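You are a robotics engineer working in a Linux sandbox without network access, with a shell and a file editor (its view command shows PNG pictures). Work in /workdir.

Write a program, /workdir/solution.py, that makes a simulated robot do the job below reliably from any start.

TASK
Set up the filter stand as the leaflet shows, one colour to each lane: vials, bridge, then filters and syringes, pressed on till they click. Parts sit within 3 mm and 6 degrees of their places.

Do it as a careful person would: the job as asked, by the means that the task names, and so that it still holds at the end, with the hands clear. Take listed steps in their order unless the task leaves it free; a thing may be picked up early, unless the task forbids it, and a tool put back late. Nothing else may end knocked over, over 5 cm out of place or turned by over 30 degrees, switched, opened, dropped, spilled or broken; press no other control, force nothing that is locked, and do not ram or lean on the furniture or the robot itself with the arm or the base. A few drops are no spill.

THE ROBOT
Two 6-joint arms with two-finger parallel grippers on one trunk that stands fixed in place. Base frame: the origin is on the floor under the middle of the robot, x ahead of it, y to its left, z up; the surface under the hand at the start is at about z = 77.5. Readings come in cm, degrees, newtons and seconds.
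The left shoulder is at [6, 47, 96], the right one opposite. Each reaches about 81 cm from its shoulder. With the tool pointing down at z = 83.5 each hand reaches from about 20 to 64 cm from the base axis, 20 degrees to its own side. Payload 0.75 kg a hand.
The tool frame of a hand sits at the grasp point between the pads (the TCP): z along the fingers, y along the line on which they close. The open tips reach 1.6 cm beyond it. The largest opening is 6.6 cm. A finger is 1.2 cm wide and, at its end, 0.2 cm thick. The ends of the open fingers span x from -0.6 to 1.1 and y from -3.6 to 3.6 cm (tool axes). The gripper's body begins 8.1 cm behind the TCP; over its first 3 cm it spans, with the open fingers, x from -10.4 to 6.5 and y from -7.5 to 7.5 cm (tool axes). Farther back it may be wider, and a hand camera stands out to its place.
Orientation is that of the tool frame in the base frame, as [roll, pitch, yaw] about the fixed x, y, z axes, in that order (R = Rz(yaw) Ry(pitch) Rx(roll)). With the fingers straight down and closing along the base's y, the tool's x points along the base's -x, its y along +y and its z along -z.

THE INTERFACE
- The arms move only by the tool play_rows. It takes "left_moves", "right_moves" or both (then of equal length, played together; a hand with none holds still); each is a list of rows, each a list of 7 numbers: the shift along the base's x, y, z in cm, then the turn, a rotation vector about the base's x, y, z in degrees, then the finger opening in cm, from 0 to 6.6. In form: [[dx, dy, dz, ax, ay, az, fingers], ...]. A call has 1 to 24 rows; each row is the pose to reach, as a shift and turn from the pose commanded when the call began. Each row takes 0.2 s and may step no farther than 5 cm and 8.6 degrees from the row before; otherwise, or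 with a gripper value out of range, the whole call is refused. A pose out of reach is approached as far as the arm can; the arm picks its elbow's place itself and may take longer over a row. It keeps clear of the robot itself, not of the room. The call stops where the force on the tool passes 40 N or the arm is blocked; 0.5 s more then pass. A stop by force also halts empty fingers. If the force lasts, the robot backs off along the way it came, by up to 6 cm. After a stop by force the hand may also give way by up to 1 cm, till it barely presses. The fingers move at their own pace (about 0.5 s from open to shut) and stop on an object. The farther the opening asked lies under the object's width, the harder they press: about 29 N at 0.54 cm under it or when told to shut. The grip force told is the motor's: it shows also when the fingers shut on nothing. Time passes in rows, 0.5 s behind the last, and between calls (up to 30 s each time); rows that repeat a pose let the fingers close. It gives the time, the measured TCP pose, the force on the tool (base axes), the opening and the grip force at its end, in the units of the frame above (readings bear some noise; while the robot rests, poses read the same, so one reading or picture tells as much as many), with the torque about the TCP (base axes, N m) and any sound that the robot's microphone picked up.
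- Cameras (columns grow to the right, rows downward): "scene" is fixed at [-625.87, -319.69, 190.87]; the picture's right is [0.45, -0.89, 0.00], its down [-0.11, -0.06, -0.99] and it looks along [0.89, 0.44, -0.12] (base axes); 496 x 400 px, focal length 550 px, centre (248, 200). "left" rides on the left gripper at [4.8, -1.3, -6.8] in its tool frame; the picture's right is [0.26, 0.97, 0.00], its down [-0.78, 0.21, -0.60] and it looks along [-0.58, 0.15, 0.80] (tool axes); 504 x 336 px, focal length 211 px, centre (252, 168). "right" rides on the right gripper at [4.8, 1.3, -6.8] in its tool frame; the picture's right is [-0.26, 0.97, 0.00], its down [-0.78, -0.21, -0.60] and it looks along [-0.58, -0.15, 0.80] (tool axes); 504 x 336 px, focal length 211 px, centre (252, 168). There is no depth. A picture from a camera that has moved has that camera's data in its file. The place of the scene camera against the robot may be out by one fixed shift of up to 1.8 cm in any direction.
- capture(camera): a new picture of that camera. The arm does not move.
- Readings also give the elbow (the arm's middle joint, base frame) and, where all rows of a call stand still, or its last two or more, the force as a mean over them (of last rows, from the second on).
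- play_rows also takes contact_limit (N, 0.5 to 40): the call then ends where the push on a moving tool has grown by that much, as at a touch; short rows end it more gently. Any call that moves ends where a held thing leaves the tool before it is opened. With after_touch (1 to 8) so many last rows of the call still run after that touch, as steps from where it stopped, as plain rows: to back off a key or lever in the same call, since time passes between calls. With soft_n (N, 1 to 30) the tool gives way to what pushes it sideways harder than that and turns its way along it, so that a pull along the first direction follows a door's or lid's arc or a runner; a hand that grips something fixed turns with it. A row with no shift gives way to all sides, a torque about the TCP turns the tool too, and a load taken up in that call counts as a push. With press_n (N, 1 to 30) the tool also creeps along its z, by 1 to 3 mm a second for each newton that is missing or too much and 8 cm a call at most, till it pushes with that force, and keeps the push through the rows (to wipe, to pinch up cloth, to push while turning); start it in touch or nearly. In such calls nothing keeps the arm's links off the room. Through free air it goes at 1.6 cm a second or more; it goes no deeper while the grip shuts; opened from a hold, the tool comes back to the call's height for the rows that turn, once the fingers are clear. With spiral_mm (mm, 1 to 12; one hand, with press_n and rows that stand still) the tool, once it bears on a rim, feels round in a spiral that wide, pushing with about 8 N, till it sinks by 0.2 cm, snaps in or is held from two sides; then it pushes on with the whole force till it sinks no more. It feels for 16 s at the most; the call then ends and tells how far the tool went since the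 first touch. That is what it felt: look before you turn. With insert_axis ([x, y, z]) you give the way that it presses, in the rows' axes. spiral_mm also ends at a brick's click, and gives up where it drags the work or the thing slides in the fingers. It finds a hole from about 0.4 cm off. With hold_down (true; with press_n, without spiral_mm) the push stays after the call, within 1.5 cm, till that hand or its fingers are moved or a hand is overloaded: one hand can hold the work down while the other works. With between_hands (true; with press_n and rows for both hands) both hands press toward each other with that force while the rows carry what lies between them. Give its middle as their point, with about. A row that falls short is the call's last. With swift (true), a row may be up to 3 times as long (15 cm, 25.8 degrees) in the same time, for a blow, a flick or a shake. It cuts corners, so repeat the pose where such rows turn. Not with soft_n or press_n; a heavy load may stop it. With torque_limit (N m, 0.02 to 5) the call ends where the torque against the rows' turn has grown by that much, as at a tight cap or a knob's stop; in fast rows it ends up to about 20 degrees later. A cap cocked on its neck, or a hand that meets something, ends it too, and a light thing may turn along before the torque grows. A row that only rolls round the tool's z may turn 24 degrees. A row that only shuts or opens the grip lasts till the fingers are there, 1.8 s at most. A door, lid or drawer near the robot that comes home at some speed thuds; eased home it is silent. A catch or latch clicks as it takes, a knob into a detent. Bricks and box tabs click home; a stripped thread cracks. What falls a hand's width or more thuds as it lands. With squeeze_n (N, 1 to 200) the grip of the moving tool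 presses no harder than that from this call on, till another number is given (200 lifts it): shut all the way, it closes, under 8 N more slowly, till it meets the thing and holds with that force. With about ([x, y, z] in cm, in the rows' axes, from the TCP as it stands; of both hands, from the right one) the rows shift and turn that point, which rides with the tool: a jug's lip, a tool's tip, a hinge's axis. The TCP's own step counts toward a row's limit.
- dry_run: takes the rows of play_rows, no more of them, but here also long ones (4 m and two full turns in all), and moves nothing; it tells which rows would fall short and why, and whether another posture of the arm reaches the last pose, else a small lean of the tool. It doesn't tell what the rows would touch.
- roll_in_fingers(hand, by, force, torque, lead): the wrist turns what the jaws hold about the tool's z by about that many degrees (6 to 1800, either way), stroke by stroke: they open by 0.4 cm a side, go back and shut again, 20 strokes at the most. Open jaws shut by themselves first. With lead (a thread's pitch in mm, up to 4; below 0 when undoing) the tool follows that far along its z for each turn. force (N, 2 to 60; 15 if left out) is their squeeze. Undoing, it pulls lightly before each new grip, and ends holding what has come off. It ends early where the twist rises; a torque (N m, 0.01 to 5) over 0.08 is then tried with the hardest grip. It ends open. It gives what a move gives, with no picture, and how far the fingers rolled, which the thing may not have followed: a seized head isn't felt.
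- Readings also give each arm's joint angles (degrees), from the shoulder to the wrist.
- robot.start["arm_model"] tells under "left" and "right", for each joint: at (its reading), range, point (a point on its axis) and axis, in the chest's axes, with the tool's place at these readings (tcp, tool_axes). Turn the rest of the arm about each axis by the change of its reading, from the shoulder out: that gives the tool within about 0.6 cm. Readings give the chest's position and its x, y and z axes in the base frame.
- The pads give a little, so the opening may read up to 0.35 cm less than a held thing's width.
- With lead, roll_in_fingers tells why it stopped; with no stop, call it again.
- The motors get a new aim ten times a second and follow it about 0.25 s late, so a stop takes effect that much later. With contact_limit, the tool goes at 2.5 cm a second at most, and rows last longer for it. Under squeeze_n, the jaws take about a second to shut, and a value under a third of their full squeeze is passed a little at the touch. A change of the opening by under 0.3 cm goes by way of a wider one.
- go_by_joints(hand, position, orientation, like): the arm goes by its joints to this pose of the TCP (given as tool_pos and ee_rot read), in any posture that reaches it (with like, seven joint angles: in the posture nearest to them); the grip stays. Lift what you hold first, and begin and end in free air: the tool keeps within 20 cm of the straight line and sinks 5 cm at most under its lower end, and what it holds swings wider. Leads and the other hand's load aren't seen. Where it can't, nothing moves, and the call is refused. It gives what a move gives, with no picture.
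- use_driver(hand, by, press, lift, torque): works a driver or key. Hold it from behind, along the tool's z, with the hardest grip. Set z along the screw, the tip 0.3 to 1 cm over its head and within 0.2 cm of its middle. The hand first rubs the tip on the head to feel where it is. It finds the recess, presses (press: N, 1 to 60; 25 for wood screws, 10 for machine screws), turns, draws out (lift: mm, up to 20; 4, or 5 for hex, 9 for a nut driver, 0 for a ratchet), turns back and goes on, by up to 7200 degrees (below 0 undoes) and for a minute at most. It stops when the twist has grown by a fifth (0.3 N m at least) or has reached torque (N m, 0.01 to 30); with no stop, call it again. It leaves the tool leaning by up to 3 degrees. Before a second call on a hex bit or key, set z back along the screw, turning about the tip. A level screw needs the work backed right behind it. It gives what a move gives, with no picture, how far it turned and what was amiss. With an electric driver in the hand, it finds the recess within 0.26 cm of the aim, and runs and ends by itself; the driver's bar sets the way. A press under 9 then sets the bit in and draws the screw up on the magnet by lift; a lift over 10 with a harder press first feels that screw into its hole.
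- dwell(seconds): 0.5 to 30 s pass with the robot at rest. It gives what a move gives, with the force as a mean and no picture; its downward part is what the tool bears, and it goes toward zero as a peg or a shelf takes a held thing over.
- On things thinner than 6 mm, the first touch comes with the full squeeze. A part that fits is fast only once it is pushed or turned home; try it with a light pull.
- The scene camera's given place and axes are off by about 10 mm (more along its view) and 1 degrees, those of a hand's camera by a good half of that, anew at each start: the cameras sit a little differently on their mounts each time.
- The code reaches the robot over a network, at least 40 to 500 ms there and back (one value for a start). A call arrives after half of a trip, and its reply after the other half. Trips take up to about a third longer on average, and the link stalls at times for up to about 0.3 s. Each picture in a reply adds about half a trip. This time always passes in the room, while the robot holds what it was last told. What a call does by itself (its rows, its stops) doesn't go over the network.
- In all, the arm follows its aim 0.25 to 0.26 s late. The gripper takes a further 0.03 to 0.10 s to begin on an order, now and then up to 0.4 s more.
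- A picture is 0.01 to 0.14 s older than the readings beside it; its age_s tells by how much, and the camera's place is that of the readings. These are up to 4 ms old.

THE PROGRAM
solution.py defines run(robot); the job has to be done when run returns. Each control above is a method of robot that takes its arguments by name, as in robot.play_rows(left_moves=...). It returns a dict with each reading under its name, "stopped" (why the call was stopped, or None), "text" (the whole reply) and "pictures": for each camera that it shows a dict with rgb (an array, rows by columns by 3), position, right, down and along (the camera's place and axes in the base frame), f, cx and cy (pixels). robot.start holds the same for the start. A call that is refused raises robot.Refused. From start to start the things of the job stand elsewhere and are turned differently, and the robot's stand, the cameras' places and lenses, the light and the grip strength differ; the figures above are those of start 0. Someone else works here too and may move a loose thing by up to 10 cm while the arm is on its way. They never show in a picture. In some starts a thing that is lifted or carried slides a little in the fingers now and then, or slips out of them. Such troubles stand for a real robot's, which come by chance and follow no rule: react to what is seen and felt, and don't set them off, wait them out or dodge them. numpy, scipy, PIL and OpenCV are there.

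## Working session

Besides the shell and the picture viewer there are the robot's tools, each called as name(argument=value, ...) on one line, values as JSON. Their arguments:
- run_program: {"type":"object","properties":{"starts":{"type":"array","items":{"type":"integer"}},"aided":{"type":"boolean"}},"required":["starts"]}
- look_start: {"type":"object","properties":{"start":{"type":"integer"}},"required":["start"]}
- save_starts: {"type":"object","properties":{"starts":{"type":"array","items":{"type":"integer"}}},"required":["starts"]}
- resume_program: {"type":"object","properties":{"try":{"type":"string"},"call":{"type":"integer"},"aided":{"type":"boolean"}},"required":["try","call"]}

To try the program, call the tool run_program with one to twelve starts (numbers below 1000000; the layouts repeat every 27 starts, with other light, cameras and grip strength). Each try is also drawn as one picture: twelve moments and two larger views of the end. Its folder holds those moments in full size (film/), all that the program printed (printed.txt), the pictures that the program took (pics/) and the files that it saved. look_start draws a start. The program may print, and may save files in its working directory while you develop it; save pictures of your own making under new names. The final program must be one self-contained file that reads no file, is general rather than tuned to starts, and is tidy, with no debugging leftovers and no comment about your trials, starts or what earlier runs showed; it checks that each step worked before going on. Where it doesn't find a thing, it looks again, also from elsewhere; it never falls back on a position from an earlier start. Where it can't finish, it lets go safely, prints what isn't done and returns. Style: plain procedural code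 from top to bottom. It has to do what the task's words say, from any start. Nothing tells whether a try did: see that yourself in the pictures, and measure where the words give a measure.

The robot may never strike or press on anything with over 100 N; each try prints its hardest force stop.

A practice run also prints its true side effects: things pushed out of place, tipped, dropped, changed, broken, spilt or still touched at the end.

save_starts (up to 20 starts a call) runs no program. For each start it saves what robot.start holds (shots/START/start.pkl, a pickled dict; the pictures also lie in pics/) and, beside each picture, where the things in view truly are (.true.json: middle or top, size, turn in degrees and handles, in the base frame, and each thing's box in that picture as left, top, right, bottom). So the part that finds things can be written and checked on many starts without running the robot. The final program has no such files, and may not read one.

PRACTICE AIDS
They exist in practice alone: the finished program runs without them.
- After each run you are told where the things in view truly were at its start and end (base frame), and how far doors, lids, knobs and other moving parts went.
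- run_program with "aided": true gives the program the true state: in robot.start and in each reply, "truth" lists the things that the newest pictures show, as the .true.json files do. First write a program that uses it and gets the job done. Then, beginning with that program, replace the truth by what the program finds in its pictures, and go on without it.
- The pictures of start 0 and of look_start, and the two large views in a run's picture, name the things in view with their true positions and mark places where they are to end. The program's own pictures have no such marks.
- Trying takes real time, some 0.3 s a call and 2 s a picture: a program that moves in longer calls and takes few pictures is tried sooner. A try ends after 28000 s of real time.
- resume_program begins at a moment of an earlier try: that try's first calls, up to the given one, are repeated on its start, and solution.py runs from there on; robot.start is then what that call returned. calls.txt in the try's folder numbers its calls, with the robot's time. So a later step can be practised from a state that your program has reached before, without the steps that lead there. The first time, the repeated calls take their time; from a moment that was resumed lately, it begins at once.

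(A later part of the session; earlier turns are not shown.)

```bash
cd /workdir && cat src/e_world.py
```

```text
# ---------------------------------------------------------------- what is known of arms and things

PARTS = [colour + ' ' + kind for kind in ('vial', 'filter', 'syringe') for colour in COLOURS]
NAMES = ['stand', 'bridge'] + PARTS + ['filter block', 'syringe block', 'monitor']
SIZE = 2 * 27 + 6 * len(NAMES)
ORIGIN = np.zeros(3), EYE
CAL_SIGMA = np.r_[[2.5] * 6, .01, .7, .7, .5, .5, .2, .6, .6, .4, [.06] * 3, [.15] * 3]
SHAPE_SIGMA = np.array([.012, .012, .012, .06, .06, .06])
GRIPPED, SLIPPED = [.15, .03, .15, 1.5, 3, 1.5], [.4, .05, .4, 2, 8, 2]
THINGS = {}
COV = np.zeros((SIZE, SIZE))


def reset_belief(states, sigma):
    COV[states] = COV[:, states] = 0
    COV[states, states] = np.diag(np.square(sigma))


def put(name, on, pose, sigma):
    """Takes a thing to be at this pose on the table (None), on another thing or in a hand."""
    THINGS[name].update(on=on, pose=pose)
    reset_belief(THINGS[name]['states'], sigma)


def loosen(name, sigma):
    """Allows for a thing having shifted. For one in a hand, sigma is along and about the jaw's axes."""
    thing = THINGS[name]
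    A = carry(thing['pose']) if thing['on'] in ARMS else np.eye(6)
    noise = A @ np.diag(np.square(sigma)) @ A.T
    if thing['colour'] is not None:
        noise[5] = noise[:, 5] = 0
    COV[thing['states'], thing['states']] += noise


def known(kinds=None):
    return [name for name, thing in THINGS.items() if thing['pose'] is not None and (kinds is None or thing['kind'] in kinds)]


def where(name):
    if name is None:
        return ORIGIN
    if name in ARMS:
        return jaw(name)
    return compose(where(THINGS[name]['on']), THINGS[name]['pose'])


def root(name):
    """The hand that carries a thing, or else the thing at the bottom of its stack."""
    return name if name in ARMS or THINGS[name]['on'] is None else root(THINGS[name]['on'])


def slope(name, q=None):
    """How the pose of a thing, or of a hand at the readings q, depends on all that is estimated."""
    H = np.zeros((6, SIZE))
    if name in ARMS:
        arm = ARMS[name]
        q = arm['q'] if q is None else q
        back = np.kron(np.eye(2), true_pose(name, q, arm['cal'])[1].T)
        J = back @ jacobian(name, q + arm['cal'][:6])
        H[:, arm['states']] = np.c_[J, J * loads(name, q), back[:, :3], np.eye(6)]
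    elif name is not None:
        H = carry(THINGS[name]['pose']) @ slope(THINGS[name]['on'])
        H[:, THINGS[name]['states']] = np.eye(6)
    return H


def camera(pic):
    arm = ARMS[pic['hand']]
    return compose(true_pose(pic['hand'], pic['q'], arm['cal']), arm['camera'])


def camera_slope(pic):
    arm = ARMS[pic['hand']]
    H = carry(arm['camera']) @ slope(pic['hand'], pic['q'])
    H[:, arm['camera states']] = np.eye(6)
    return H


def relation(pic, name):
    rel = compose(invert(camera(pic)), where(name))
    return rel, slope(name) - carry(rel) @ camera_slope(pic)


def age(pic):
    """The part of the jaws' offset that no model explains fades as the posture changes."""
    arm = ARMS[pic['hand']]
    keep = np.exp(-.02 - norm(pic['q'] - arm['last seen']) / 50)
    states = slice(arm['states'].stop - 6, arm['states'].stop)
    arm['cal'][15:] *= keep
    COV[states] *= keep
    COV[:, states] *= keep
    COV[states, states] += np.diag((1 - keep ** 2) * CAL_SIGMA[15:] ** 2)
    arm['last seen'] = pic['q']


def weigh(pic, name, found):
    """The Kalman step that a fit asks for: its change of the state and of the covariance, and how surprising it is."""
    rel, H = relation(pic, name)
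    PH = COV @ H.T
    gap = pose_gap(rel, found['at'])
    if THINGS[name]['colour'] is not None:
        gap[5] = 0
    doubt = SHAPE_SIGMA + np.radians(norm(gap[3:])) * np.repeat([norm(gap[:3]), norm(gap[3:])], 3)
    damping = np.eye(6) + found['info'] @ (H @ PH + np.diag(doubt ** 2))
    force = np.linalg.solve(damping, found['pull'] + found['info'] @ gap)
    return PH @ force, PH @ np.linalg.solve(damping, found['info']) @ PH.T, force @ H @ PH @ force


def absorb(step, shrink):
    for arm in ARMS.values():
        arm['cal'] += step[arm['states']]
        arm['camera'] = nudge(arm['camera'], step[arm['camera states']])
    for name in known():
        THINGS[name]['pose'] = nudge(THINGS[name]['pose'], step[THINGS[name]['states']])
    COV[:] -= (shrink + shrink.T) / 2


# ---------------------------------------------------------------- finding things in pictures

HUES = [(3, 18), (47, 20), (131, 35), (219, 25)]
REST = {'stand': 0, 'bridge': 0, 'vial': 0, 'filter': 1.0, 'syringe': .8}
TINT = {'vial': (D['v0'], D['vr'], 9), 'filter': (D['f0'], D['fr'], 4.5), 'syringe': (D['s0'], D['sr'], 8)}
PATCH = {'stand': (-3.2, 1.94), 'bridge': (0, 2.84)}
FAINT, FAIR, CLEAR = .38, .48, .55
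OPAQUE = {'vial': 1, 'syringe': 4}
BARE, BARE_CORNER = np.zeros((34, 100), bool), np.array([26, -40])


def shot_pose(shot):
    axes = np.array([shot['right'], shot['down'], shot['along']]).T
    return np.array(shot['position'], float), Rot.from_matrix(axes).as_matrix()


def picture(h, shot):
    img = np.asarray(shot['rgb'], np.float32)
    lens = np.array([shot['f'], shot['cx'] - .5, shot['cy'] - .5])
    hue, saturation, value = cv2.split(cv2.cvtColor(cv2.GaussianBlur(img, (0, 0), .7) / 255, cv2.COLOR_RGB2HSV))
    blobs = []
    for colour, (middle, width) in enumerate(HUES):
        mask = (abs(wrap(hue - middle)) < width) & (saturation > .36) & (saturation * value > .09)
        n, labels, stats = cv2.connectedComponentsWithStats(mask.astype(np.uint8))[:3]
        for k in np.flatnonzero(stats[1:, 4] > 12) + 1:
            pixels = np.argwhere(labels == k)[:, ::-1]
            blobs.append((colour, np.c_[(pixels - lens[1:]) / lens[0], np.ones(len(pixels))]))
    q = joints(h, *compose(shot_pose(shot), invert(ARMS[h]['mount'])))
    return dict(hand=h, img=img, lens=lens, blobs=blobs, fingers=fingers(ARMS[h]['opening'], 7.5), q=q)


def find_fingers(h, pics):
    """Learns how the camera sits on the hand from the open fingers in its pictures."""
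    arm = ARMS[h]
    mean = dict(pics[0], img=np.mean([pic['img'] for pic in pics], 0))
    grey = cv2.GaussianBlur(np.log(mean['img'].mean(2) + 10), (0, 0), 1)
    edges, rel = finger_outline(arm['opening']), invert(arm['mount'])
    P, u, n = edge_normals(edges, *rel, mean['lens'])
    across = np.arange(-1.8, 1.85, .12)
    shifts = np.array([[x, y, z] for z in np.arange(-2.7, 2.8, .3) for x in across for y in across])
    u = project((P + shifts[:, None]).reshape(-1, 3), mean['lens']).reshape(len(shifts), -1, 2)
    outside, inside = (cv2.remap(grey, (u + k * n).astype(np.float32), None, cv2.INTER_LINEAR, borderMode=cv2.BORDER_REPLICATE)
                       for k in (3, -3))
    shift = shifts[np.clip(outside - inside, -.5, .5).mean(1).argmax()]
    cov = carry(rel) @ np.diag([.3, .3, .8, .36, .36, .36]) @ carry(rel).T
    found = fit(mean, lambda _: edges, (rel[0] + shift, rel[1]), cov, 8, rel)
    if found and found['share'] > .4:
        rel, cov = found['rel'], np.linalg.inv(found['info'] + np.linalg.inv(cov))
    arm['camera'] = invert(rel)
    arm['camera cov'] = carry(arm['camera']) @ cov @ carry(arm['camera']).T + np.diag([.02 ** 2] * 3 + [.05 ** 2] * 3)


def viewer(pic, name):
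    """A function that gives the edges of a thing which nothing hides, at any pose in this picture."""
    thing, back = THINGS[name], invert(camera(pic))
    kind = thing['kind']
    others = [(compose(back, where(other)), SOLIDS[THINGS[other]['kind']]) for other in known() if other != name]

    def edges_at(rel):
        eye = invert(rel)[0]
        edges = outline(kind, thing['colour'], eye)
        P = edges[0] @ rel[1].T + rel[0]
        keep = in_picture(project(P, pic['lens']), P[:, 2])
        if kind == 'syringe' and thing['on'] not in ARMS:
            keep &= edges[3] < BRIGHT
        keep[keep] = ~hidden(eye, edges[0][keep], SOLIDS[kind][:OPAQUE.get(kind)], -.06)
        for pose, solids in [(invert(ARMS[pic['hand']]['camera']), pic['fingers'])] + others:
            if keep.any():
                keep[keep] = ~hidden(-pose[0] @ pose[1], (P[keep] - pose[0]) @ pose[1], solids, .06)
        return [v[keep] for v in edges]
    return edges_at


def guesses(pic, name):
    """Poses at which a thing would explain coloured spots of the picture."""
    thing, (eye, axes) = THINGS[name], camera(pic)
    kind, out, spots = thing['kind'], [], []
    for colour, rays in pic['blobs']:
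        rays = rays @ axes.T
        if kind in PATCH:
            ray, z, radius, area = rays.mean(0), TABLE + PATCH[kind][1], 0, 5.5
        elif colour == thing['colour']:
            ray = rays[np.argmin(rays[:, 2] / np.linalg.norm(rays, axis=1))]
            z, radius, area = TABLE + REST[kind] + TINT[kind][0], *TINT[kind][1:]
        else:
            continue
        depth = (z - eye[2]) / min(ray[2], -1e-3)
        spot = eye + depth * ray + radius * np.r_[ray[:2], 0] / norm(ray[:2])
        if 15 < spot[0] < 85 and abs(spot[1]) < 85 and .15 < len(rays) * (depth / pic['lens'][0]) ** 2 / norm(ray) / area < 2.5:
            spots.append((colour, spot))
    if kind not in PATCH:
        return [(np.r_[spot[:2], TABLE + REST[kind]], EYE) for colour, spot in spots]
    for (i, a), (j, b) in sorted(((a, b) for a in spots for b in spots if a[0] < b[0]), key=lambda v: v[0][0] - v[1][0]):
        scale = (LANES[j] - LANES[i]) / max(norm(b - a), .1)
        R = rz(bearing(b - a))
        p = eye + ((a + b) / 2 - eye) * (scale if j - i > 1 else 1) - R @ [(LANES[i] + LANES[j]) / 2, *PATCH[kind]]
        if .75 < scale < 1.3 and all(norm(p - other[0]) > 4 or norm(R - other[1]) > .3 for other in out):
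            out.append((p, R))
    return out


def convincing(found, match=FAIR):
    return found is not None and found['match'] > match and found['share'] > .7 * match and found['count'] >= 14


def looseness(name):
    """How far a thing that merely stands somewhere may be from where it is thought to be."""
    kind = THINGS[name]['kind']
    if kind in TINT:
        return np.array([5, 5, .3 if kind == 'vial' else .05, .7, .7, .01])
    return np.array([5, 5, .03, .1, .1, 20])


def candidates(pic, name, near=None):
    """All good fits of a thing to the picture, if need be only within near cm of its last place."""
    view, H, edges_at, out = camera(pic), camera_slope(pic), viewer(pic, name), []
    for pose in guesses(pic, name):
        rel = compose(invert(view), pose)
        cov = carry(rel) @ H @ COV @ H.T @ carry(rel).T
        if near is not None and norm((pose[0] - where(name)[0])[:2]) > near + 3 * np.sqrt(cov[0, 0] + cov[1, 1]):
            continue
        level = compose(invert(view), (np.r_[pose[0][:2], TABLE + REST[THINGS[name]['kind']]], pose[1]))
        width = np.clip(pic['lens'][0] / norm(rel[0]) * (1.5 if THINGS[name]['kind'] in PATCH else .7), 3.5, 14)
        found = fit(pic, edges_at, rel, cov + np.diag(looseness(name) ** 2), width, level)
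        if convincing(found, CLEAR) and found['tinted'] >= 40:
            found.update(pose=compose(view, found['rel']), score=found['count'] * found['match'] ** 4)
            out.append(found)
    return out


def track(pic, name, match=FAIR):
    """Refines the belief by a thing that shows where it is expected. Gives None if it can't show there at all."""
    rel, H = relation(pic, name)
    cov = H @ COV @ H.T + np.diag(SHAPE_SIGMA ** 2)
    edges_at = viewer(pic, name)
    edges = edges_at(rel)
    if len(edges[0]) < 24:
        return None
    J = edge_slopes(edges, rel, pic['lens'])[2]
    blur = np.sqrt(np.einsum('ni,ij,nj->n', J, cov, J).max())
    found = fit(pic, edges_at, rel, cov, np.clip(2.5 * blur + 1.5, 3, pic['lens'][0] / norm(rel[0]) + 3))
    if convincing(found, match):
        step, shrink, surprise = weigh(pic, name, found)
        if surprise < 30:
            absorb(step, shrink)
            explain(pic, edges, found['rel'])
            return True
    return False


def notice_slip(pic, name):
    """Moves the belief if a part shows clearly better as slid in the fingers, or swung about their closing line."""
    thing, edges_at = THINGS[name], viewer(pic, name)
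    hand, A = invert(ARMS[thing['on']]['camera']), carry(thing['pose'])
    down = -jaw(thing['on'])[1][2] * [1, 0, 1]

    def slid(drop, angle, sigma):
        rel = compose(hand, compose((drop * down, ry(angle)), thing['pose']))
        return fit(pic, edges_at, rel, A @ np.diag(np.square(sigma)) @ A.T + np.diag(SHAPE_SIGMA ** 2), 6)
    still = slid(0, 0, GRIPPED)
    angles = (0,) if convincing(still) else (0, -8, 8, -16, 16, -26, 26, -38, 38)
    fits = [slid(drop, angle, SLIPPED) for drop in (0, .4, -.4, .8, 1.3) for angle in angles]
    best = max((found for found in fits if convincing(found, FAINT)), key=lambda found: found['count'], default=None)
    if best and best['count'] > 1.15 * (still['count'] if still else 0) + 4:
        put(name, thing['on'], compose(invert(hand), best['rel']), SHAPE_SIGMA)
        loosen(name, GRIPPED)


def explain(pic, edges, rel):
    """Takes the coloured spots that belong to a thing out of those that are still to be explained."""
    P = edges[0] @ rel[1].T + rel[0]
    for colour in range(4):
        u = (P[:, :2] / P[:, 2:])[edges[3] == colour].astype(np.float32)
        if len(u) > 2:
            rim = cv2.convexHull(u)
            pic['blobs'] = [(k, rays) for k, rays in pic['blobs']
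                            if k != colour or cv2.pointPolygonTest(rim, rays[:, :2].mean(0).tolist(), False) < 0]


def refind(pic, name, near):
    """Looks for a standing thing round its last place, and takes it as moved only if nothing else explains it."""
    found = max(candidates(pic, name, near), key=lambda f: f['score'], default=None)
    if found is None:
        return False
    if weigh(pic, name, found)[2] > 30 or (THINGS[name]['colour'] is None and abs(pose_gap(where(name), found['pose'])[5]) > 20):
        put(name, None, upright(found['pose'], name), looseness(name))
    absorb(*weigh(pic, name, found)[:2])
    return True


def upright(pose, name):
    return np.r_[pose[0][:2], TABLE + REST.get(THINGS[name]['kind'], 0)], rz(bearing(pose[1][:, 0]))


def discover(name, pics):
    """Places a thing where most pictures agree on it."""
    found = [(f, pic) for pic in pics for f in candidates(pic, name)]
    support = [sum(g['score'] for g, _ in found if norm(g['pose'][0] - f['pose'][0]) < 3) + f['score'] for f, _ in found]
    if found:
        best, pic = found[int(np.argmax(support))]
        put(name, None, upright(best['pose'], name), looseness(name))
        age(pic)
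        absorb(*weigh(pic, name, best)[:2])
    return bool(found)


def place_block(kind):
    """The block lies under the row of parts that stand in it."""
    spots = np.array([where(name)[0] for name in known([kind])])
    if len(spots) > 1:
        along = np.linalg.svd(spots[:, :2] - spots[:, :2].mean(0))[2][0]
        offsets = spots[:, :2] @ along
        middle = spots[:, :2].mean(0) + along * ((offsets.min() + offsets.max()) / 2 - offsets.mean())
        put(kind + ' block', None, (np.r_[middle, TABLE], rz(bearing(along))), [.3, .3, .03, .1, .1, 2])


def follow_block(kind, before, seen):
    """Where parts have moved and their block is gone from its place, it has taken the unseen ones along."""
    names = [name for name in known([kind, kind + ' block']) if THINGS[name]['on'] is None]
    shown = [name for name in names if seen[name]]
    old, new = np.array([before[name] for name in shown]), np.array([where(name)[0] for name in shown])
    if shown and not seen[kind + ' block'] and norm(new - old) > 1.5:
        R = rz(bearing(new[-1] - new[0]) - bearing(old[-1] - old[0]))
        for name in set(names) - set(shown):
            pose = new.mean(0) + R @ (where(name)[0] - old.mean(0)), R @ where(name)[1]
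            put(name, None, upright(pose, name), looseness(name) * [.12, .12, 1, 1, 1, .2])


def screen_rays(pic):
    """Eye and direction of rays through a picture, each with 1 where it meets dark blue and -1 where something else."""
    img = cv2.resize(pic['img'], None, fx=1 / 8, fy=1 / 8, interpolation=cv2.INTER_AREA) + 1
    light = img.mean(2) / np.percentile(img.mean(2), 95)
    blue = img[..., 2] / img[..., :2].mean(2)
    blue = (blue > 1.14 * np.median(blue[light > .25])) & (light > .14) & (light < .4) & (img[..., 0] > .75 * img[..., 1])
    signs = np.where(cv2.morphologyEx(blue.astype(np.uint8), cv2.MORPH_OPEN, np.ones((2, 2), np.uint8)), 1, np.where(light > .3, -1, 0))
    cells, (eye, axes) = np.argwhere(signs), camera(pic)
    rays = np.c_[(8 * cells[:, ::-1] + 3.5 - pic['lens'][1:]) / pic['lens'][0], np.ones(len(cells))] @ axes.T
    return np.c_[np.tile(eye, (len(rays), 1)), rays, signs[tuple(cells.T)]]


def place_monitor(pics):
    """Lays the monitor's screen over the dark blue in the pictures."""
    sights = [rays for rays in map(screen_rays, pics) if (rays[:, 6] > 0).sum() > 10]
    if not sights:
        return
    eyes, rays, signs = np.split(np.concatenate(sights), [3, 6], 1)
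    best = 0, np.array([55.0, 0, TABLE]), -90
    for reach, step, sweep in (((24, 90), 3, range(-60, 61, 10)), ((6, 6), 1, range(-18, 19, 3)), ((2, 2), .4, range(-5, 6))):
        middle, yaw = best[1:]
        for R in [rz(yaw + angle) for angle in sweep]:
            E, V, slides = (eyes - middle) @ R, rays @ R, np.arange(-reach[1], reach[1] + .1, step)
            for y in np.arange(-reach[0], reach[0] + .1, step):
                t = (y - E[:, 1]) / V[:, 1]
                level = (t > 0) & (abs(E[:, 2] + t * V[:, 2] - 20.5) < 12.5)
                scores = (abs((E[:, 0] + t * V[:, 0])[level] - slides[:, None]) < 15) @ signs[level, 0]
                if scores.max() > best[0]:
                    best = scores.max(), middle + R @ [slides[scores.argmax()], y, 0], bearing(R[:, 0])
    if best[0] > .4 * (signs > 0).sum():
        put('monitor', None, (best[1], rz(best[2])), np.zeros(6))


def map_table(pics):
    """Marks the square centimetres of the table that show bare in front of the fingers."""
    cells = np.argwhere(np.ones_like(BARE))
    votes = np.zeros(len(cells))
    for pic in pics:
        eye, axes = camera(pic)
        Y = (np.c_[cells + BARE_CORNER, np.full(len(cells), TABLE)] - eye) @ axes
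        u = project(Y, pic['lens'])
        seen = in_picture(u, Y[:, 2]) & (u[:, 1] < 115)
        if seen.sum() > 200:
            column, row = u[seen].astype(int).T
            light = pic['img'][row, column].max(1)
            votes[seen] += np.where(light < 1.7 * np.percentile(light, 30), 1, -.6)
    BARE[:] = cv2.erode((votes > 0).reshape(BARE.shape).astype(np.uint8), np.ones((3, 3), np.uint8))


def study(pics):
    """Finds the things in a round of pictures, and with them the errors of the arms."""
    for name in ['stand', 'bridge'] + PARTS:
        if THINGS[name]['pose'] is not None or discover(name, pics):
            for pic in sorted(pics, key=lambda pic: norm(relation(pic, name)[0][0])):
                age(pic)
                if track(pic, name) is False:
                    found = max(candidates(pic, name, 1), key=lambda f: f['score'], default=None)
                    if found and weigh(pic, name, found)[2] < 30:
                        absorb(*weigh(pic, name, found)[:2])


def begin_belief():
    for arm in ARMS.values():
        reset_belief(arm['states'], CAL_SIGMA)
        reset_belief(arm['camera states'], np.zeros(6))
        COV[arm['camera states'], arm['camera states']] = arm['camera cov']


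def begin(start):
    note(start)
    for k, (h, arm) in enumerate(ARMS.items()):
        mount = compose(invert(read_pose(start, h)), shot_pose(start['pictures'][h]))
        arm.update({'command': arm['q'].copy(), 'lead': np.zeros(6), 'exact': False, 'grip': 6.6, 'cal': np.zeros(21),
                    'mount': mount, 'camera': mount, 'last seen': arm['q'],
                    'states': slice(27 * k, 27 * k + 21), 'camera states': slice(27 * k + 21, 27 * k + 27)})
    for k, name in enumerate(NAMES):
        colour, kind = (COLOURS.index(name.split()[0]), name.split()[1]) if name in PARTS else (None, name)
        THINGS[name] = dict(kind=kind, colour=colour, pose=None, on=None, states=slice(54 + 6 * k, 60 + 6 * k))
```

```bash
cd /workdir && cat src/f_plan.py
```

```text
# ---------------------------------------------------------------- keeping clear of things

OTHER = {'left': 'right', 'right': 'left'}
LENS = np.array(list(itertools.product((-1, 1), repeat=3))) @ ry(-36).T + [5.3, 0, -7.85]
BODY = {h: [box(2.9, 7.5, -11.4, -8.1, -.2), hull(np.r_[LENS, [[2.6, 0, -8], [2.6, 0, -10]]] - [0, 1.4 * SIDE[h], 0]),
            box(4, 2.6, -13.6, -9, -7), box(3.8, 3.8, -23, -11)] for h in SIDE}
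BODY_POINTS = {h: np.r_[cloud(BODY[h])[::4], BODY[h][1][3]] for h in SIDE}
LIMB = 5.0
MARGINS = np.array([5, 1, 5, 5, 5, 5])
HOME = (21, 31, 108, -40, 4)


def view_pose(h, view):
    x, y, z, az, tilt = view
    return np.array([x, y * SIDE[h], z], float), tool_rot(az * SIDE[h], tilt)


def placed(points, pose):
    return points @ pose[1].T + pose[0]


def placed_planes(planes, pose):
    normals = planes[:, :3] @ pose[1].T
    return np.c_[normals, planes[:, 3] - normals @ pose[0]]


def backed(pose, back, up, aside=0.0):
    """A jaw pose drawn back along the fingers, raised and shifted along the closing line."""
    return pose[0] + pose[1] @ [0, aside, -back] + up * UP, pose[1]


def surroundings(h, skip=None, other=None):
    """What a hand has to keep clear of. The other hand is where it is, or at the pose and opening given."""
    things = [(where(name), THINGS[name]['kind']) for name in known() if root(name) != h and name != skip]
    pose, opening = other or (jaw(OTHER[h]), ARMS[OTHER[h]]['opening'])
    links = chain(OTHER[h], joints(OTHER[h], *pose))[2]
    limbs = np.concatenate([np.linspace(a, b, 12) for a, b in (links[1:3], links[2:4])])
    points = np.concatenate([placed(CLOUDS[kind], at) for at, kind in things]
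                            + [placed(solid[3], pose) for solid in BODY[OTHER[h]] + fingers(opening, 9.6)] + [limbs])
    boxes = [placed_planes(solid[0], at) for at, kind in things for solid in SOLIDS[kind] if len(solid[0]) == 6]
    far = max(placed(CLOUDS[THINGS[name]['kind']], where(name))[:, 0].max() for name in known() if name != 'monitor')
    return dict(points=points, radii=np.r_[np.zeros(len(points) - len(limbs)), np.full(len(limbs), LIMB)],
                boxes=np.array(boxes).reshape(-1, 6, 4), far=max(far, 58), costs={})


def outfit(opening, load=None):
    """The fingers, and the thing that they carry, as solids and points in the jaw frame."""
    solids = fingers(opening, 9.6)
    planes, points = [solid[0] for solid in solids], [finger_corners(opening, s, back) for s in (-1, 1) for back in (0, 3, 6)]
    if load is not None:
        pose, kind = THINGS[load]['pose'], THINGS[load]['kind']
        planes += [placed_planes(solid[0], pose) for solid in SOLIDS[kind]]
        points += [placed(CLOUDS[kind][::3], pose)]
    return planes, np.concatenate(points)


def gaps(h, pose, worn, scene):
    """Room left beside the hand and under it (cm). Body and forearm count double, as they are less well known."""
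    local = (scene['points'] - pose[0]) @ pose[1]
    near = abs(local + [0, 0, 3]).max(1) < 24
    local, radii = local[near], scene['radii'][near]
    beside = [((local @ planes[:, :3].T + planes[:, 3]).max(1) - radii).min(initial=9) for planes in [s[0] for s in BODY[h]] + worn[0]]
    elbow, wrist = chain(h, joints(h, *pose))[2][2:4]
    offsets, along = scene['points'] - elbow, wrist - elbow
    offsets = offsets - np.clip(offsets @ along / FORE ** 2, 0, 1)[:, None] * along
    limb = (np.sqrt((offsets ** 2).sum(1)) - scene['radii']).min() - LIMB
    P = placed(np.r_[worn[1], BODY_POINTS[h]], pose)
    under = np.minimum(P[:, 2] - TABLE, (scene['boxes'][..., :3] @ P.T + scene['boxes'][..., 3:]).max(1).min(0, initial=9))
    body = under[len(worn[1]):].min(), (scene['far'] + 3 + .3 * (P[:, 2] - TABLE) - P[:, 0]).min()
    return min((min(limb, *beside[:4], *body) - .3) / 2, *beside[4:]), under[:len(worn[1])].min()


def strain(h, pose):
    """How awkward the arm's posture is at a jaw pose; infinite where the pose is out of reach."""
    cal = ARMS[h]['cal']
    true = joints(h, pose[0] - cal[12:15], pose[1])
    q = true - cal[:6] - cal[6:12] * loads(h, true)
    if min(true[2], q[2]) < 20 or q[4] < 15 or (q < LIMITS[:, 0] + MARGINS).any() or (q > LIMITS[:, 1] - MARGINS).any():
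        return np.inf
    excess = np.maximum(0, [(q[1] - 60) / 3, (48 - true[2]) / 10, (32 - q[4]) / 10, (q[4] - 105) / 10,
                            (abs(q[5]) - 140) / 15, (abs(q[3]) - 100) / 25])
    return float(excess @ excess + (q[3] / 70) ** 2)


# ---------------------------------------------------------------- choosing holds and ways

# z: height of the grip on the thing; depth: how far behind that the TCP stays; width: what the shut fingers read;
# wide and loose: openings to take it and to let go; up: rise while drawing back; lift: rise till it is free
GRIPS = {
    'vial': dict(z=4.3, depth=.3, width=2.4, wide=4.8, loose=3.7, up=2, lift=3, tilts=(35, 20, 46, 5, 55, 41, 28, 63)),
    'bridge': dict(z=2.4, depth=.1, width=3.17, wide=5.2, loose=4.6, up=2, lift=4, tilts=(20, 5, 28, -12, 38, -28, 46, -38)),
    'filter': dict(z=2.0, depth=.6, width=3.16, wide=4.3, loose=4.1, up=2, lift=3, tilts=(25, 36, 12, 45, 51, 57)),
    'syringe': dict(z=5.7, depth=.3, width=1.54, wide=3.6, loose=3.2, up=0, lift=5.5, tilts=(50, 59, 42, 68, 79)),
}
WORST, DETOUR = 50.0, 9.0
FAILURES = []


def hold_pose(kind, tilt, x=0.0, az=0.0):
    """The jaws in the frame of the thing that they hold."""
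    R = tool_rot(az, tilt)
    return np.array([x, 0, GRIPS[kind]['z'] + .07 * max(0, tilt - 63)]) - R @ [.25, 0, GRIPS[kind]['depth']], R


def all_holds(kind):
    """The ways to hold a thing, the best first, each with its cost."""
    tilts = list(enumerate(GRIPS[kind]['tilts']))
    if kind != 'bridge':
        return [(.4 * k + max(0, tilt - 60) / 4, hold_pose(kind, tilt)) for k, tilt in tilts]
    options = [(.3 * k + (x / 3.2) ** 2, hold_pose(kind, tilt, x, az)) for k, tilt in tilts
               for x in (0, -3, 3, -6, 6, -9.3, 9.3) for az in (0, 180)]
    return sorted(((cost, hold) for cost, hold in options
                   if all((((CLOUDS[kind] - hold[0]) @ hold[1]) @ s[0][:, :3].T + s[0][:, 3]).max(1).min() > .6
                          for h in SIDE for s in BODY[h])),
                  key=lambda option: option[0])


HOLDS = {kind: all_holds(kind) for kind in GRIPS}
# The freedom in taking or seating a thing, with its cost: round parts may be turned, the bridge may lean a little
TWISTS = {kind: [(0, rz(angle)) for angle in range(-180, 180, 8)] for kind in GRIPS}
TWISTS['bridge'] = [(1.5 * abs(angle), turn([angle, 0, 0])) for angle in (0, -1.5, 1.5, -3, 3)]


def applied(pose, twist, hold):
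    return compose((pose[0], pose[1] @ twist), hold)


def best_twist(h, kind, pose, hold, opening, scene):
    """The cheapest way to come with a hold to a thing at this pose, grip or let go there, and leave: cost, twist."""
    key = kind, opening, np.r_[pose[0], pose[1].ravel(), hold[0], hold[1].ravel()].tobytes()
    if key not in scene['costs']:
        grip, worn, options, best = GRIPS[kind], outfit(opening), [], (np.inf, None)
        stops = (0, .5), (0, grip['lift']), (4, grip['up']), (2, grip['up'] / 2)
        for cost, twist in TWISTS[kind]:
            poses = [backed(applied(pose, twist, hold), *stop) for stop in stops]
            if strain(h, poses[0]) < WORST:
                options.append((cost + max(strain(h, at) for at in poses[:3]), twist, poses))
        for cost, twist, poses in sorted(options, key=lambda option: option[0]):
            least, total = np.full(2, 9.0), cost
            for at in poses:
                if total < best[0]:
                    least = np.minimum(least, gaps(h, at, worn, scene))
                    total = cost + 8 * (np.maximum(0, [1.3, .45] - least) ** 2).sum() if least.min() > .12 else np.inf
            if total < best[0]:
                best = total, twist
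        scene['costs'][key] = best
    return scene['costs'][key]


def plan_carry(name, start, goal, scenes, limit):
    """The best way to carry a thing from one pose to another: cost, hand, twist for taking it, number of the hold."""
    kind, best = THINGS[name]['kind'], (limit, None, None, None)
    for (k, (cost, hold)), h in itertools.product(enumerate(HOLDS[kind]), ARMS):
        cost += 4 * FAILURES.count((name, h, k))
        cost += best_twist(h, kind, goal, hold, GRIPS[kind]['loose'], scenes[h])[0] if cost < best[0] else np.inf
        if cost < best[0]:
            here, twist = best_twist(h, kind, start, hold, GRIPS[kind]['wide'], scenes[h])
            if cost + here < best[0]:
                best = cost + here, h, twist, k
    return best


def seat(name):
    """Where a part belongs: what it sits on, its pose on that, and how far under the mouth that lies."""
    kind, colour = THINGS[name]['kind'], THINGS[name]['colour']
    if kind == 'bridge':
        return 'stand', (7.1 * UP, EYE), 3.0
    if kind == 'syringe':
        return COLOURS[colour] + ' filter', (2.13 * UP, EYE), .67
    if kind == 'filter':
        return 'bridge', (np.array([LANES[colour], 0, 2.85]), EYE), .75
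    return 'stand', (np.array([LANES[colour], 0, .65]), EYE), 1.25


def seat_pose(place):
    return compose(where(place[0]), place[1])


def bare_spots(name):
    """Poses at which a part would stand on bare table, the handiest first."""
    kind = THINGS[name]['kind']
    others = [other for other in known() if other != name and root(other) not in ARMS]
    taken = cKDTree(np.concatenate([placed(CLOUDS[THINGS[other]['kind']], where(other)) for other in others])[:, :2])
    feet, middle = CLOUDS[kind][CLOUDS[kind][:, 2] < .1], (where(name)[0] + where('stand')[0]) / 2
    spots = []
    for cell in np.argwhere(np.ones_like(BARE[::4, ::4])) * 4:
        for yaw in range(0, 360, 30) if kind == 'bridge' else [0]:
            pose = np.r_[cell + BARE_CORNER, TABLE], rz(yaw)
            cells = (placed(feet, pose)[:, :2] - BARE_CORNER).round().astype(int)
            if (cells >= 0).all() and (cells < BARE.shape).all() and BARE[tuple(cells.T)].all():
                room = taken.query(placed(CLOUDS[kind][::5], pose)[:, :2])[0].min()
                if room > 2.5:
                    spots.append((norm(pose[0] - middle) + 40 / room, pose))
    return [pose for _, pose in sorted(spots, key=lambda spot: spot[0])]


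def spare_seats(name):
    """Where a part may wait for another hand or hold: an empty hole of its block, or bare table."""
    kind = THINGS[name]['kind']
    if kind + ' block' not in THINGS:
        return [(None, pose, 0.0) for pose in bare_spots(name)]
    places = [(kind + ' block', (np.array([x, 0, REST[kind]]), EYE), 1.0 if kind == 'filter' else 3.0) for x in SLOTS]
    return [place for place in places if place[0] in known()
            and all(norm(where(other)[0] - seat_pose(place)[0]) > 2 for other in known([kind]) if other != name)]


def plan_route(name):
    """The next carry on a part's best route to its seat: the route's cost, hand, twist, hold, and the seat to go to."""
    kind, start, goal = THINGS[name]['kind'], where(name), seat_pose(seat(name))
    scenes = {h: surroundings(h, name, (view_pose(OTHER[h], HOME), 6.6)) for h in ARMS}
    best = *plan_carry(name, start, goal, scenes, WORST), seat(name)
    if best[0] > DETOUR + 5 and plan_carry(name, start, start, scenes, 2 * WORST)[1] and plan_carry(name, goal, goal, scenes, 2 * WORST)[1]:
        tried = 0
        for place in spare_seats(name):
            second = plan_carry(name, seat_pose(place), goal, scenes, best[0] - DETOUR)
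            first = plan_carry(name, start, seat_pose(place), scenes, best[0] - DETOUR - second[0])
            if first[1] and second[1]:
                best = DETOUR + first[0] + second[0], *first[1:], place
            tried += best[1] is not None
            if tried > (60 if kind == 'bridge' else 6):
                break
    return best


def best_order(names):
    """An order of fitting these parts in which none stands in the way of another."""
    queue, seen = [(0.0, [])], set()
    while len(queue[0][1]) < len(names):
        cost, order = heapq.heappop(queue)
        if frozenset(order) not in seen:
            seen.add(frozenset(order))
            real = {name: THINGS[name] for name in order}
            THINGS.update({name: dict(THINGS[name], on=seat(name)[0], pose=seat(name)[1]) for name in order})
            for name in set(names) - set(order):
                heapq.heappush(queue, (cost + plan_route(name)[0] - 5, order + [name]))
            THINGS.update(real)
    return queue[0][1]


def room_along(h, stops, worn, scene, ends):
    """By how much a way through these joint readings keeps the room wanted, and the least room on it."""
    path = [q for a, b in zip(stops, stops[1:]) for q in between(h, a, b, 2.5, 8)]
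    poses = [true_pose(h, q, ARMS[h]['cal']) for q in stops[:1] + path]
    run = np.cumsum([max(norm(gap[:3]), norm(gap[3:]) / 6) for gap in map(pose_gap, poses, poses[1:])])
    room = np.array([min(gaps(h, pose, worn, scene)) for pose in poses[1:]])
    wanted = np.minimum(2, np.minimum(.7 * ends[0] + .12 * (run - 4).clip(0), .7 * ends[1] + .12 * (run[-1] - run - 4).clip(0)))
    return (room - wanted).min(), room.min() - min(.2, *ends)


def find_way(h, goal):
    """Joint readings at which to stop on a clear way to the goal: lifted by the shoulder, or by way of home."""
    arm = ARMS[h]
    worn, scene = outfit(max(arm['opening'], arm['grip']), carried(h)), surroundings(h)
    start, home = arm['q'], aim(h, *view_pose(h, HOME), arm['cal'])
    ends = [min(gaps(h, true_pose(h, q, arm['cal']), worn, scene)) for q in (start, goal)]

    def lifted(q, rise):
        reach = norm((chain(h, q)[0] - shoulder(h))[:2])
        return [q - [0, min(35, np.degrees(rise / reach)), 0, 0, 0, 0]] if rise else []
    best = -np.inf, None
    rises = sorted(((a, b) for a in (0, 5, 11, 19) for b in (0, 5, 11, 19)), key=sum)
    for middle in ([], [home]):
        for a, b in rises:
            stops = [start] + lifted(start, a) + middle + lifted(goal, b) + [goal]
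            margin, room = room_along(h, stops, worn, scene, ends)
            if margin >= 0:
                return stops
            if room >= 0 and margin > best[0]:
                best = margin, stops
    return best[1] if ends[1] > 0 else None


def carried(h):
    return next((name for name in known() if THINGS[name]['on'] == h), None)


def travel(h, pose):
    arm = ARMS[h]
    if not arm['exact']:
        synchronise(h)
    stops = find_way(h, aim(h, *pose, arm['cal'])) if np.isfinite(strain(h, pose)) else None
    return stops is not None and follow(h, eased(h, stops))


def eased(h, stops):
    path = []
    for a, b in zip(stops, stops[1:]):
        n = 1 + int(np.ceil(1.3 * len(between(h, a, b, 4.5, 8))))
        t = np.arange(1, n + 1) / n
        path += [a + (b - a) * v for v in t - .11 * np.sin(2 * np.pi * t)]
    return path
```

```bash
cd /workdir && cat src/g_job.py
```

```text
# ---------------------------------------------------------------- looking

ROUND = [(23, 44, 104, 0, 12), (27, 28, 108, 8, 20), (24, 16, 104, 0, 0), (33, 3, 106, -48, 10), (37, 12, 105, -12, 14),
         (35, 15, 103, 30, 14), HOME]
SECOND_ROUND = [(30, 62, 106, 10, 10), (40, 45, 108, 0, 10), (44, 25, 110, 0, 12), (39, 7, 108, -25, 20), (20, 12, 104, -70, -8)]
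WOBBLE = {'hand': [.02, .02, .02, .3, .3, .3], 'bridge': [.04, .04, .02, .8, .05, .15]}


def capture(h):
    pic = picture(h, ROBOT['it'].capture(camera=h)['pictures'][h])
    ARMS[h].update(q=pic['q'], picture=pic)
    return pic


def look(h, wanted=None):
    """Takes a picture and updates all that shows in it. Tells of each thing: seen, missing (False) or out of sight (None)."""
    pic = capture(h)
    age(pic)
    if carried(h):
        loosen(carried(h), WOBBLE['hand'])
        notice_slip(pic, carried(h))
    seen, before = dict.fromkeys(NAMES), {name: where(name)[0] for name in known()}
    names = [name for name in known() if name != 'monitor' and norm(before[name] - camera(pic)[0]) < 55]
    seen.update({name: track(pic, name) for name in names})
    for name in names:
        thing = THINGS[name]
        if seen[name] is False or (name == wanted and not seen[name]):
            seen[name] = (thing['on'] is None and thing['kind'] in REST and refind(pic, name, 13)) or track(pic, name, FAINT)
    for kind in ('filter', 'syringe'):
        follow_block(kind, before, seen)
    return seen


def park(h):
    return norm(jaw(h)[0] - view_pose(h, HOME)[0]) < 4 or travel(h, view_pose(h, HOME))


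def survey():
    """Both hands look over the table from above; the pictures give the things' places and the arms' errors."""
    pics = []
    for h, arm in ARMS.items():
        follow(h, eased(h, [arm['q'], aim(h, *view_pose(h, HOME), arm['cal'])]))
        synchronise(h)
    for h, arm in ARMS.items():
        for view in ROUND:
            follow(h, eased(h, [arm['q'], aim(h, *view_pose(h, view), arm['cal'])]))
            pics.append(capture(h))
        find_fingers(h, pics[-len(ROUND):])
    begin_belief()
    study(pics)
    for kind in ('filter', 'syringe'):
        place_block(kind)
    place_monitor(pics)
    map_table(pics)
    for pic in pics:
        age(pic)
        for name in known(['filter block', 'syringe block']):
            track(pic, name)


def search(name):
    """Looks for a thing from many places, first with the hand that is nearer to where it last was."""
    last = where(name)[0] if name in known() else shoulder('left')
    for views in (ROUND, SECOND_ROUND):
        for h in sorted(ARMS, key=lambda h: norm(last - shoulder(h))):
            pics = []
            park(OTHER[h])
            for view in views:
                if travel(h, view_pose(h, view)):
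                    if look(h, name)[name]:
                        return True
                    pics.append(ARMS[h]['picture'])
            if discover(name, pics):
                return True
    return False


# ---------------------------------------------------------------- taking and fitting one part

SEATED = {'vial': [.06, .06, .05, 1.5, 1.5, .01], 'bridge': [.08, .08, .05, 2, .2, .4],
          'filter': [.03, .03, .05, 1, 1, .01], 'syringe': [.05, .05, .05, 1.5, 1.5, .01]}
SNAPPING = ('filter', 'syringe')
FEEL = [(0, 0), (0, 0), (.15, 0), (-.15, 0), (0, .15), (0, -.15)]


def holding(h):
    return ARMS[h]['opening'] > .4


def draw_back(h, kind):
    start = jaw(h)
    near, far = backed(start, 1, GRIPS[kind]['up'] / 4), backed(start, 4, GRIPS[kind]['up'])
    return follow(h, straight(h, start, near, .5) + straight(h, near, far, 1.5))


def viewpoint(h, target, near, rises, tried):
    """A pose by the given one, and unlike those tried, from which the camera sees the target."""
    arm, now = ARMS[h], ARMS[h]['q']
    opening, level = arm['grip'] or arm['opening'], np.cross(near[1][:, 1], UP)
    worn, scene = outfit(opening, carried(h)), surroundings(h)
    best = -3 * WORST, None
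    for back, aside, up, nod in itertools.product((0, 3, 5.5, 8), (0, -3, 3, -7, 7), rises, (0, 12, 24, 36)):
        pose = near[0] - back * level + aside * near[1][:, 1] + up * UP, near[1] @ ry(nod)
        cost = 2 * norm(pose[0] - near[0]) + nod + strain(h, pose)
        cost += 60 * sum(norm(pose_gap(pose, other) / [4, 4, 4, 20, 20, 20]) < 1 for other in tried)
        if -cost > best[0] and min(gaps(h, pose, worn, scene)) > .8:
            arm['q'] = aim(h, *pose, arm['cal'])
            pic = dict(arm['picture'], q=arm['q'], fingers=fingers(opening, 7.5))
            count = len(viewer(pic, target)(relation(pic, target)[0])[0])
            best = max(best, (min(count - 60, 0) - cost, pose), key=lambda option: option[0])
    arm['q'] = now
    return best[1]


def sight(h, target, near, rises):
    """Looks from up to three places by a pose till the target shows. Gives the names of the things that were seen."""
    tried, seen = [], set()
    while len(tried) < 3 and target not in seen:
        tried.append(viewpoint(h, target, near, rises, tried))
        if tried[-1] is None:
            break
        if travel(h, tried[-1]):
            seen |= {name for name, shown in look(h, root(target)).items() if shown}
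    return seen


def unmoved(planned, pose):
    return norm(pose_gap(planned, pose) / [1.8, 1.8, 1.8, 10, 10, 10]) < 1


def grasp(h, name, twist, hold):
    """Shuts the fingers on a thing with this hold, after two looks at it. Gives its pose in them, or None."""
    kind = THINGS[name]['kind']
    grip, planned = GRIPS[kind], applied(where(name), twist, hold)
    ARMS[h]['grip'] = grip['wide']
    if name not in sight(h, name, backed(planned, 3, 0), (6, 9)) and THINGS[name]['on'] is None:
        search(name)
        return None
    goal = applied(where(name), twist, hold)
    if not unmoved(planned, goal) or not travel(h, backed(goal, 4, grip['up'])) or look(h, name)[name] is False:
        return None
    goal = applied(where(name), twist, hold)
    if not unmoved(planned, goal):
        return None
    near, above = backed(goal, 1, .3 + grip['up'] / 6), backed(goal, 0, .25)
    if follow(h, straight(h, jaw(h), near, 1) + straight(h, near, above, .4)):
        centre(h, np.zeros(3), goal[0], .12)
        for _ in range(3):
            if jaw(h)[0][2] - goal[0][2] > .1:
                sink(h, min(.6, jaw(h)[0][2] - goal[0][2]))
        pose = compose(invert(jaw(h)), where(name))
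        set_grip(h, 0)
        if abs(ARMS[h]['opening'] - grip['width']) < .55:
            pose[0][1] -= (pose[0] + pose[1] @ twist @ (hold[0] + hold[1] @ [.25, 0, grip['depth']]))[1]
            return pose
        set_grip(h, grip['wide'])
    draw_back(h, kind)
    return None


def take(h, name, twist, hold):
    pose = grasp(h, name, twist, hold)
    if pose is not None:
        put(name, h, pose, SHAPE_SIGMA)
        loosen(name, GRIPPED)
        glide(h, backed(jaw(h), 0, GRIPS[THINGS[name]['kind']]['lift']), .8)
    return pose is not None


def lower(h, name, mouth, depth):
    """Lowers a part into a mouth in small steps, till it snaps in or is so deep in it. Gives False if it sticks."""
    lag, snaps = 0, SOUNDS.count('snap')
    for _ in range(18):
        if where(name)[0][2] > mouth[2] + .1 and lag < .4:
            centre(h, THINGS[name]['pose'][0], mouth, .07)
        z = where(name)[0][2]
        step = np.clip(z - mouth[2] - .2, .25, .6)
        if not sink(h, step):
            return False
        height = where(name)[0][2] - mouth[2]
        fall = z - mouth[2] - height
        lag = 0 if height > 0 and fall > .7 * step else max(0, lag + step - fall)
        if SOUNDS.count('snap') > snaps or height < -depth:
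            return True
        if lag > (1.1 if depth > 1 or height > .3 else .8):
            break
    return False


def snap_in(h, name, spot, dip):
    snaps = SOUNDS.count('snap')
    lower(h, name, spot + dip * UP, dip + .6)
    return SOUNDS.count('snap') > snaps


def set_down(h, name, spot, dip, pose):
    """Lowers a part that doesn't snap into its seat, and on till it stands."""
    if dip and not lower(h, name, spot + dip * UP, .35):
        return False
    glide(h, backed(pose, 0, .15), .3)
    for _ in range(3):
        if where(name)[0][2] - spot[2] > .12:
            sink(h, .2)
    return where(name)[0][2] - spot[2] < .35


def let_go(h, name, place):
    kind, pose = THINGS[name]['kind'], where(name)
    set_grip(h, GRIPS[kind]['loose'])
    if place[0] == seat(name)[0]:
        put(name, *place[:2], SEATED[kind])
    else:
        put(name, None, upright(pose, name), looseness(name) * [.06, .06, 1, 1, 1, .1])
    if kind in SNAPPING:
        loosen('bridge', WOBBLE['bridge'])
    draw_back(h, kind)


def fit_part(h, name, place, offsets):
    """Carries the part in the hand to a seat and fits it there. Gives False if it is still held, or lost."""
    kind, (parent, _, dip) = THINGS[name]['kind'], place
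    snapping = kind in SNAPPING and parent == seat(name)[0]
    level = .15 if snapping else dip
    for offset in offsets:
        twist = best_twist(h, kind, seat_pose(place), invert(THINGS[name]['pose']), GRIPS[kind]['loose'], surroundings(h))[1]
        if twist is None or not holding(h):
            return False

        def jaws(rise):
            return backed(applied(seat_pose(place), twist, invert(THINGS[name]['pose'])), 0, rise)

        def hover():
            return swung(h, jaws(level), dip + .8 - level)
        planned = hover()
        seen = sight(h, parent, planned, (4, 8) if kind == 'vial' else (1.5, 4)) if parent else set()
        if parent and not seen & {parent, THINGS[parent]['on'], root(parent)}:
            if not holding(h) or not search(root(parent)) or not unmoved(planned, hover()) or not travel(h, jaws(dip + 3)):
                continue
        if not holding(h) or not unmoved(planned, hover()) or not (parent or travel(h, jaws(4))):
            continue
        above = backed(hover(), 0, 1)
        follow(h, straight(h, jaw(h), above, 1.5) + straight(h, above, hover(), .4))
        if not holding(h) or not (look(h, name)[name] or name in seen) or not unmoved(planned, hover()):
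            continue
        if norm(pose_gap(jaw(h), hover()) / [.6, .6, .6, 1.2, 1.2, 1.2]) > 1:
            glide(h, hover(), .4)
            look(h, name)
        shift = rz(bearing(jaw(h)[1][:, 1])) @ np.r_[offset, 0]
        spot = seat_pose(place)[0] + shift
        seated = snap_in(h, name, spot, dip) if snapping else set_down(h, name, spot, dip, (jaws(0)[0] + shift, jaws(0)[1]))
        if seated and holding(h):
            let_go(h, name, place)
            return True
        glide(h, jaws(dip + 1.3), .5)
    return False


def lay_down(h, name):
    """The last resort: lowers whatever the hand still holds till it meets bare table, and opens."""
    above = jaw(h)
    for spot in bare_spots(name)[:12] if holding(h) else []:
        R = tool_rot(bearing(spot[0] - shoulder(h)), 0)
        pose = spot[0] + (.1 - (outfit(ARMS[h]['opening'], name)[1] @ R[2]).min()) * UP, R
        if travel(h, backed(pose, 0, 5)):
            above = jaw(h)
            glide(h, pose, .5)
            break
    THINGS[name].update(on=None, pose=None)
    set_grip(h, GRIPS[THINGS[name]['kind']]['wide'])
    glide(h, above)


def put_away(h, name):
    """Frees the hand of a part that wouldn't go to its seat."""
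    kind, scene = THINGS[name]['kind'], surroundings(h)
    places = (place for place in spare_seats(name)[:80]
              if best_twist(h, kind, seat_pose(place), invert(THINGS[name]['pose']), GRIPS[kind]['loose'], scene)[1] is not None)
    if not any(holding(h) and fit_part(h, name, place, FEEL[:3]) for place in itertools.islice(places, 2)):
        lay_down(h, name)


def confirm(h, name):
    """Looks whether a part that was let go is where it should be. If it shows nowhere, it counts as lost."""
    if name in known() and not look(h, name)[name] and name not in sight(h, name, jaw(h), (2, 5)) and not search(name):
        THINGS[name].update(on=None, pose=None)


def open_joints():
    """How many of the fitted filters and syringes haven't clicked home, or have popped loose since."""
    fitted = [name for name in known(SNAPPING) if THINGS[name]['on'] == seat(name)[0]]
    return len(fitted) - SOUNDS.count('snap') + SOUNDS.count('pop')


def press_again(name):
    """Grips a fitted part and presses it down till a joint clicks."""
    kind, options = THINGS[name]['kind'], []
    for h in ARMS:
        scene = surroundings(h, name, (view_pose(OTHER[h], HOME), 6.6))
        for hold in [hold_pose(kind, tilt) for tilt in (57, 64, 51, 70)]:
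            cost, twist = best_twist(h, kind, where(name), hold, GRIPS[kind]['wide'], scene)
            options.append((cost + .5 * len(options), h, twist, hold))
    cost, h, twist, hold = min(options, key=lambda option: option[0])
    if twist is not None and park(OTHER[h]) and grasp(h, name, twist, hold) is not None:
        for _ in range(4):
            if open_joints() > 0:
                sink(h, .2)
        let_go(h, name, seat(name))


def mend(colours):
    """A filter may pop loose as its syringe clicks in. Presses the parts of these lanes again till all joints hold."""
    for kind, colour in itertools.product(('filter', 'filter', 'syringe', 'filter'), colours):
        if open_joints() > 0 and colour + ' ' + kind not in unfinished(kind):
            press_again(colour + ' ' + kind)


def deliver(name):
    """One carry of a part toward its seat."""
    cost, h, twist, k, place = plan_route(name)
    taken, joints_open = False, open_joints()
    if h is not None:
        park(OTHER[h])
        taken = take(h, name, twist, HOLDS[THINGS[name]['kind']][k][1])
    if not taken or not fit_part(h, name, place, FEEL):
        FAILURES.append((name, h, k))
    if carried(h) and taken:
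        put_away(h, name)
    if taken:
        confirm(h, name)
    if open_joints() > joints_open:
        mend(name.split()[:1])


def unfinished(kind):
    return [name for name in NAMES if THINGS[name]['kind'] == kind and THINGS[name]['on'] != seat(name)[0]]


def failures(name):
    return sum(failure[0] == name for failure in FAILURES)


def run(robot):
    ROBOT['it'] = robot
    begin(robot.start)
    survey()
    for _ in range(45):
        step = next(filter(None, map(unfinished, GRIPS)), [])
        names = [name for name in step if failures(name) < 5]
        if not names or failures('stand') > 1:
            break
        missing = [name for name in ['stand'] + names if name not in known()]
        if not missing:
            deliver(min(best_order(names), key=lambda name: failures(name) // 2))
        elif not search(missing[0]):
            FAILURES.extend([(missing[0], None, None)] * 3)
    mend(COLOURS)
    for h in ARMS:
        park(h)
    left = [name for kind in GRIPS for name in unfinished(kind)] + ['a joint that popped loose'] * (open_joints() > 0)
    print('Not fitted: ' + ', '.join(left) if left else 'The filter stand is set up.')
```

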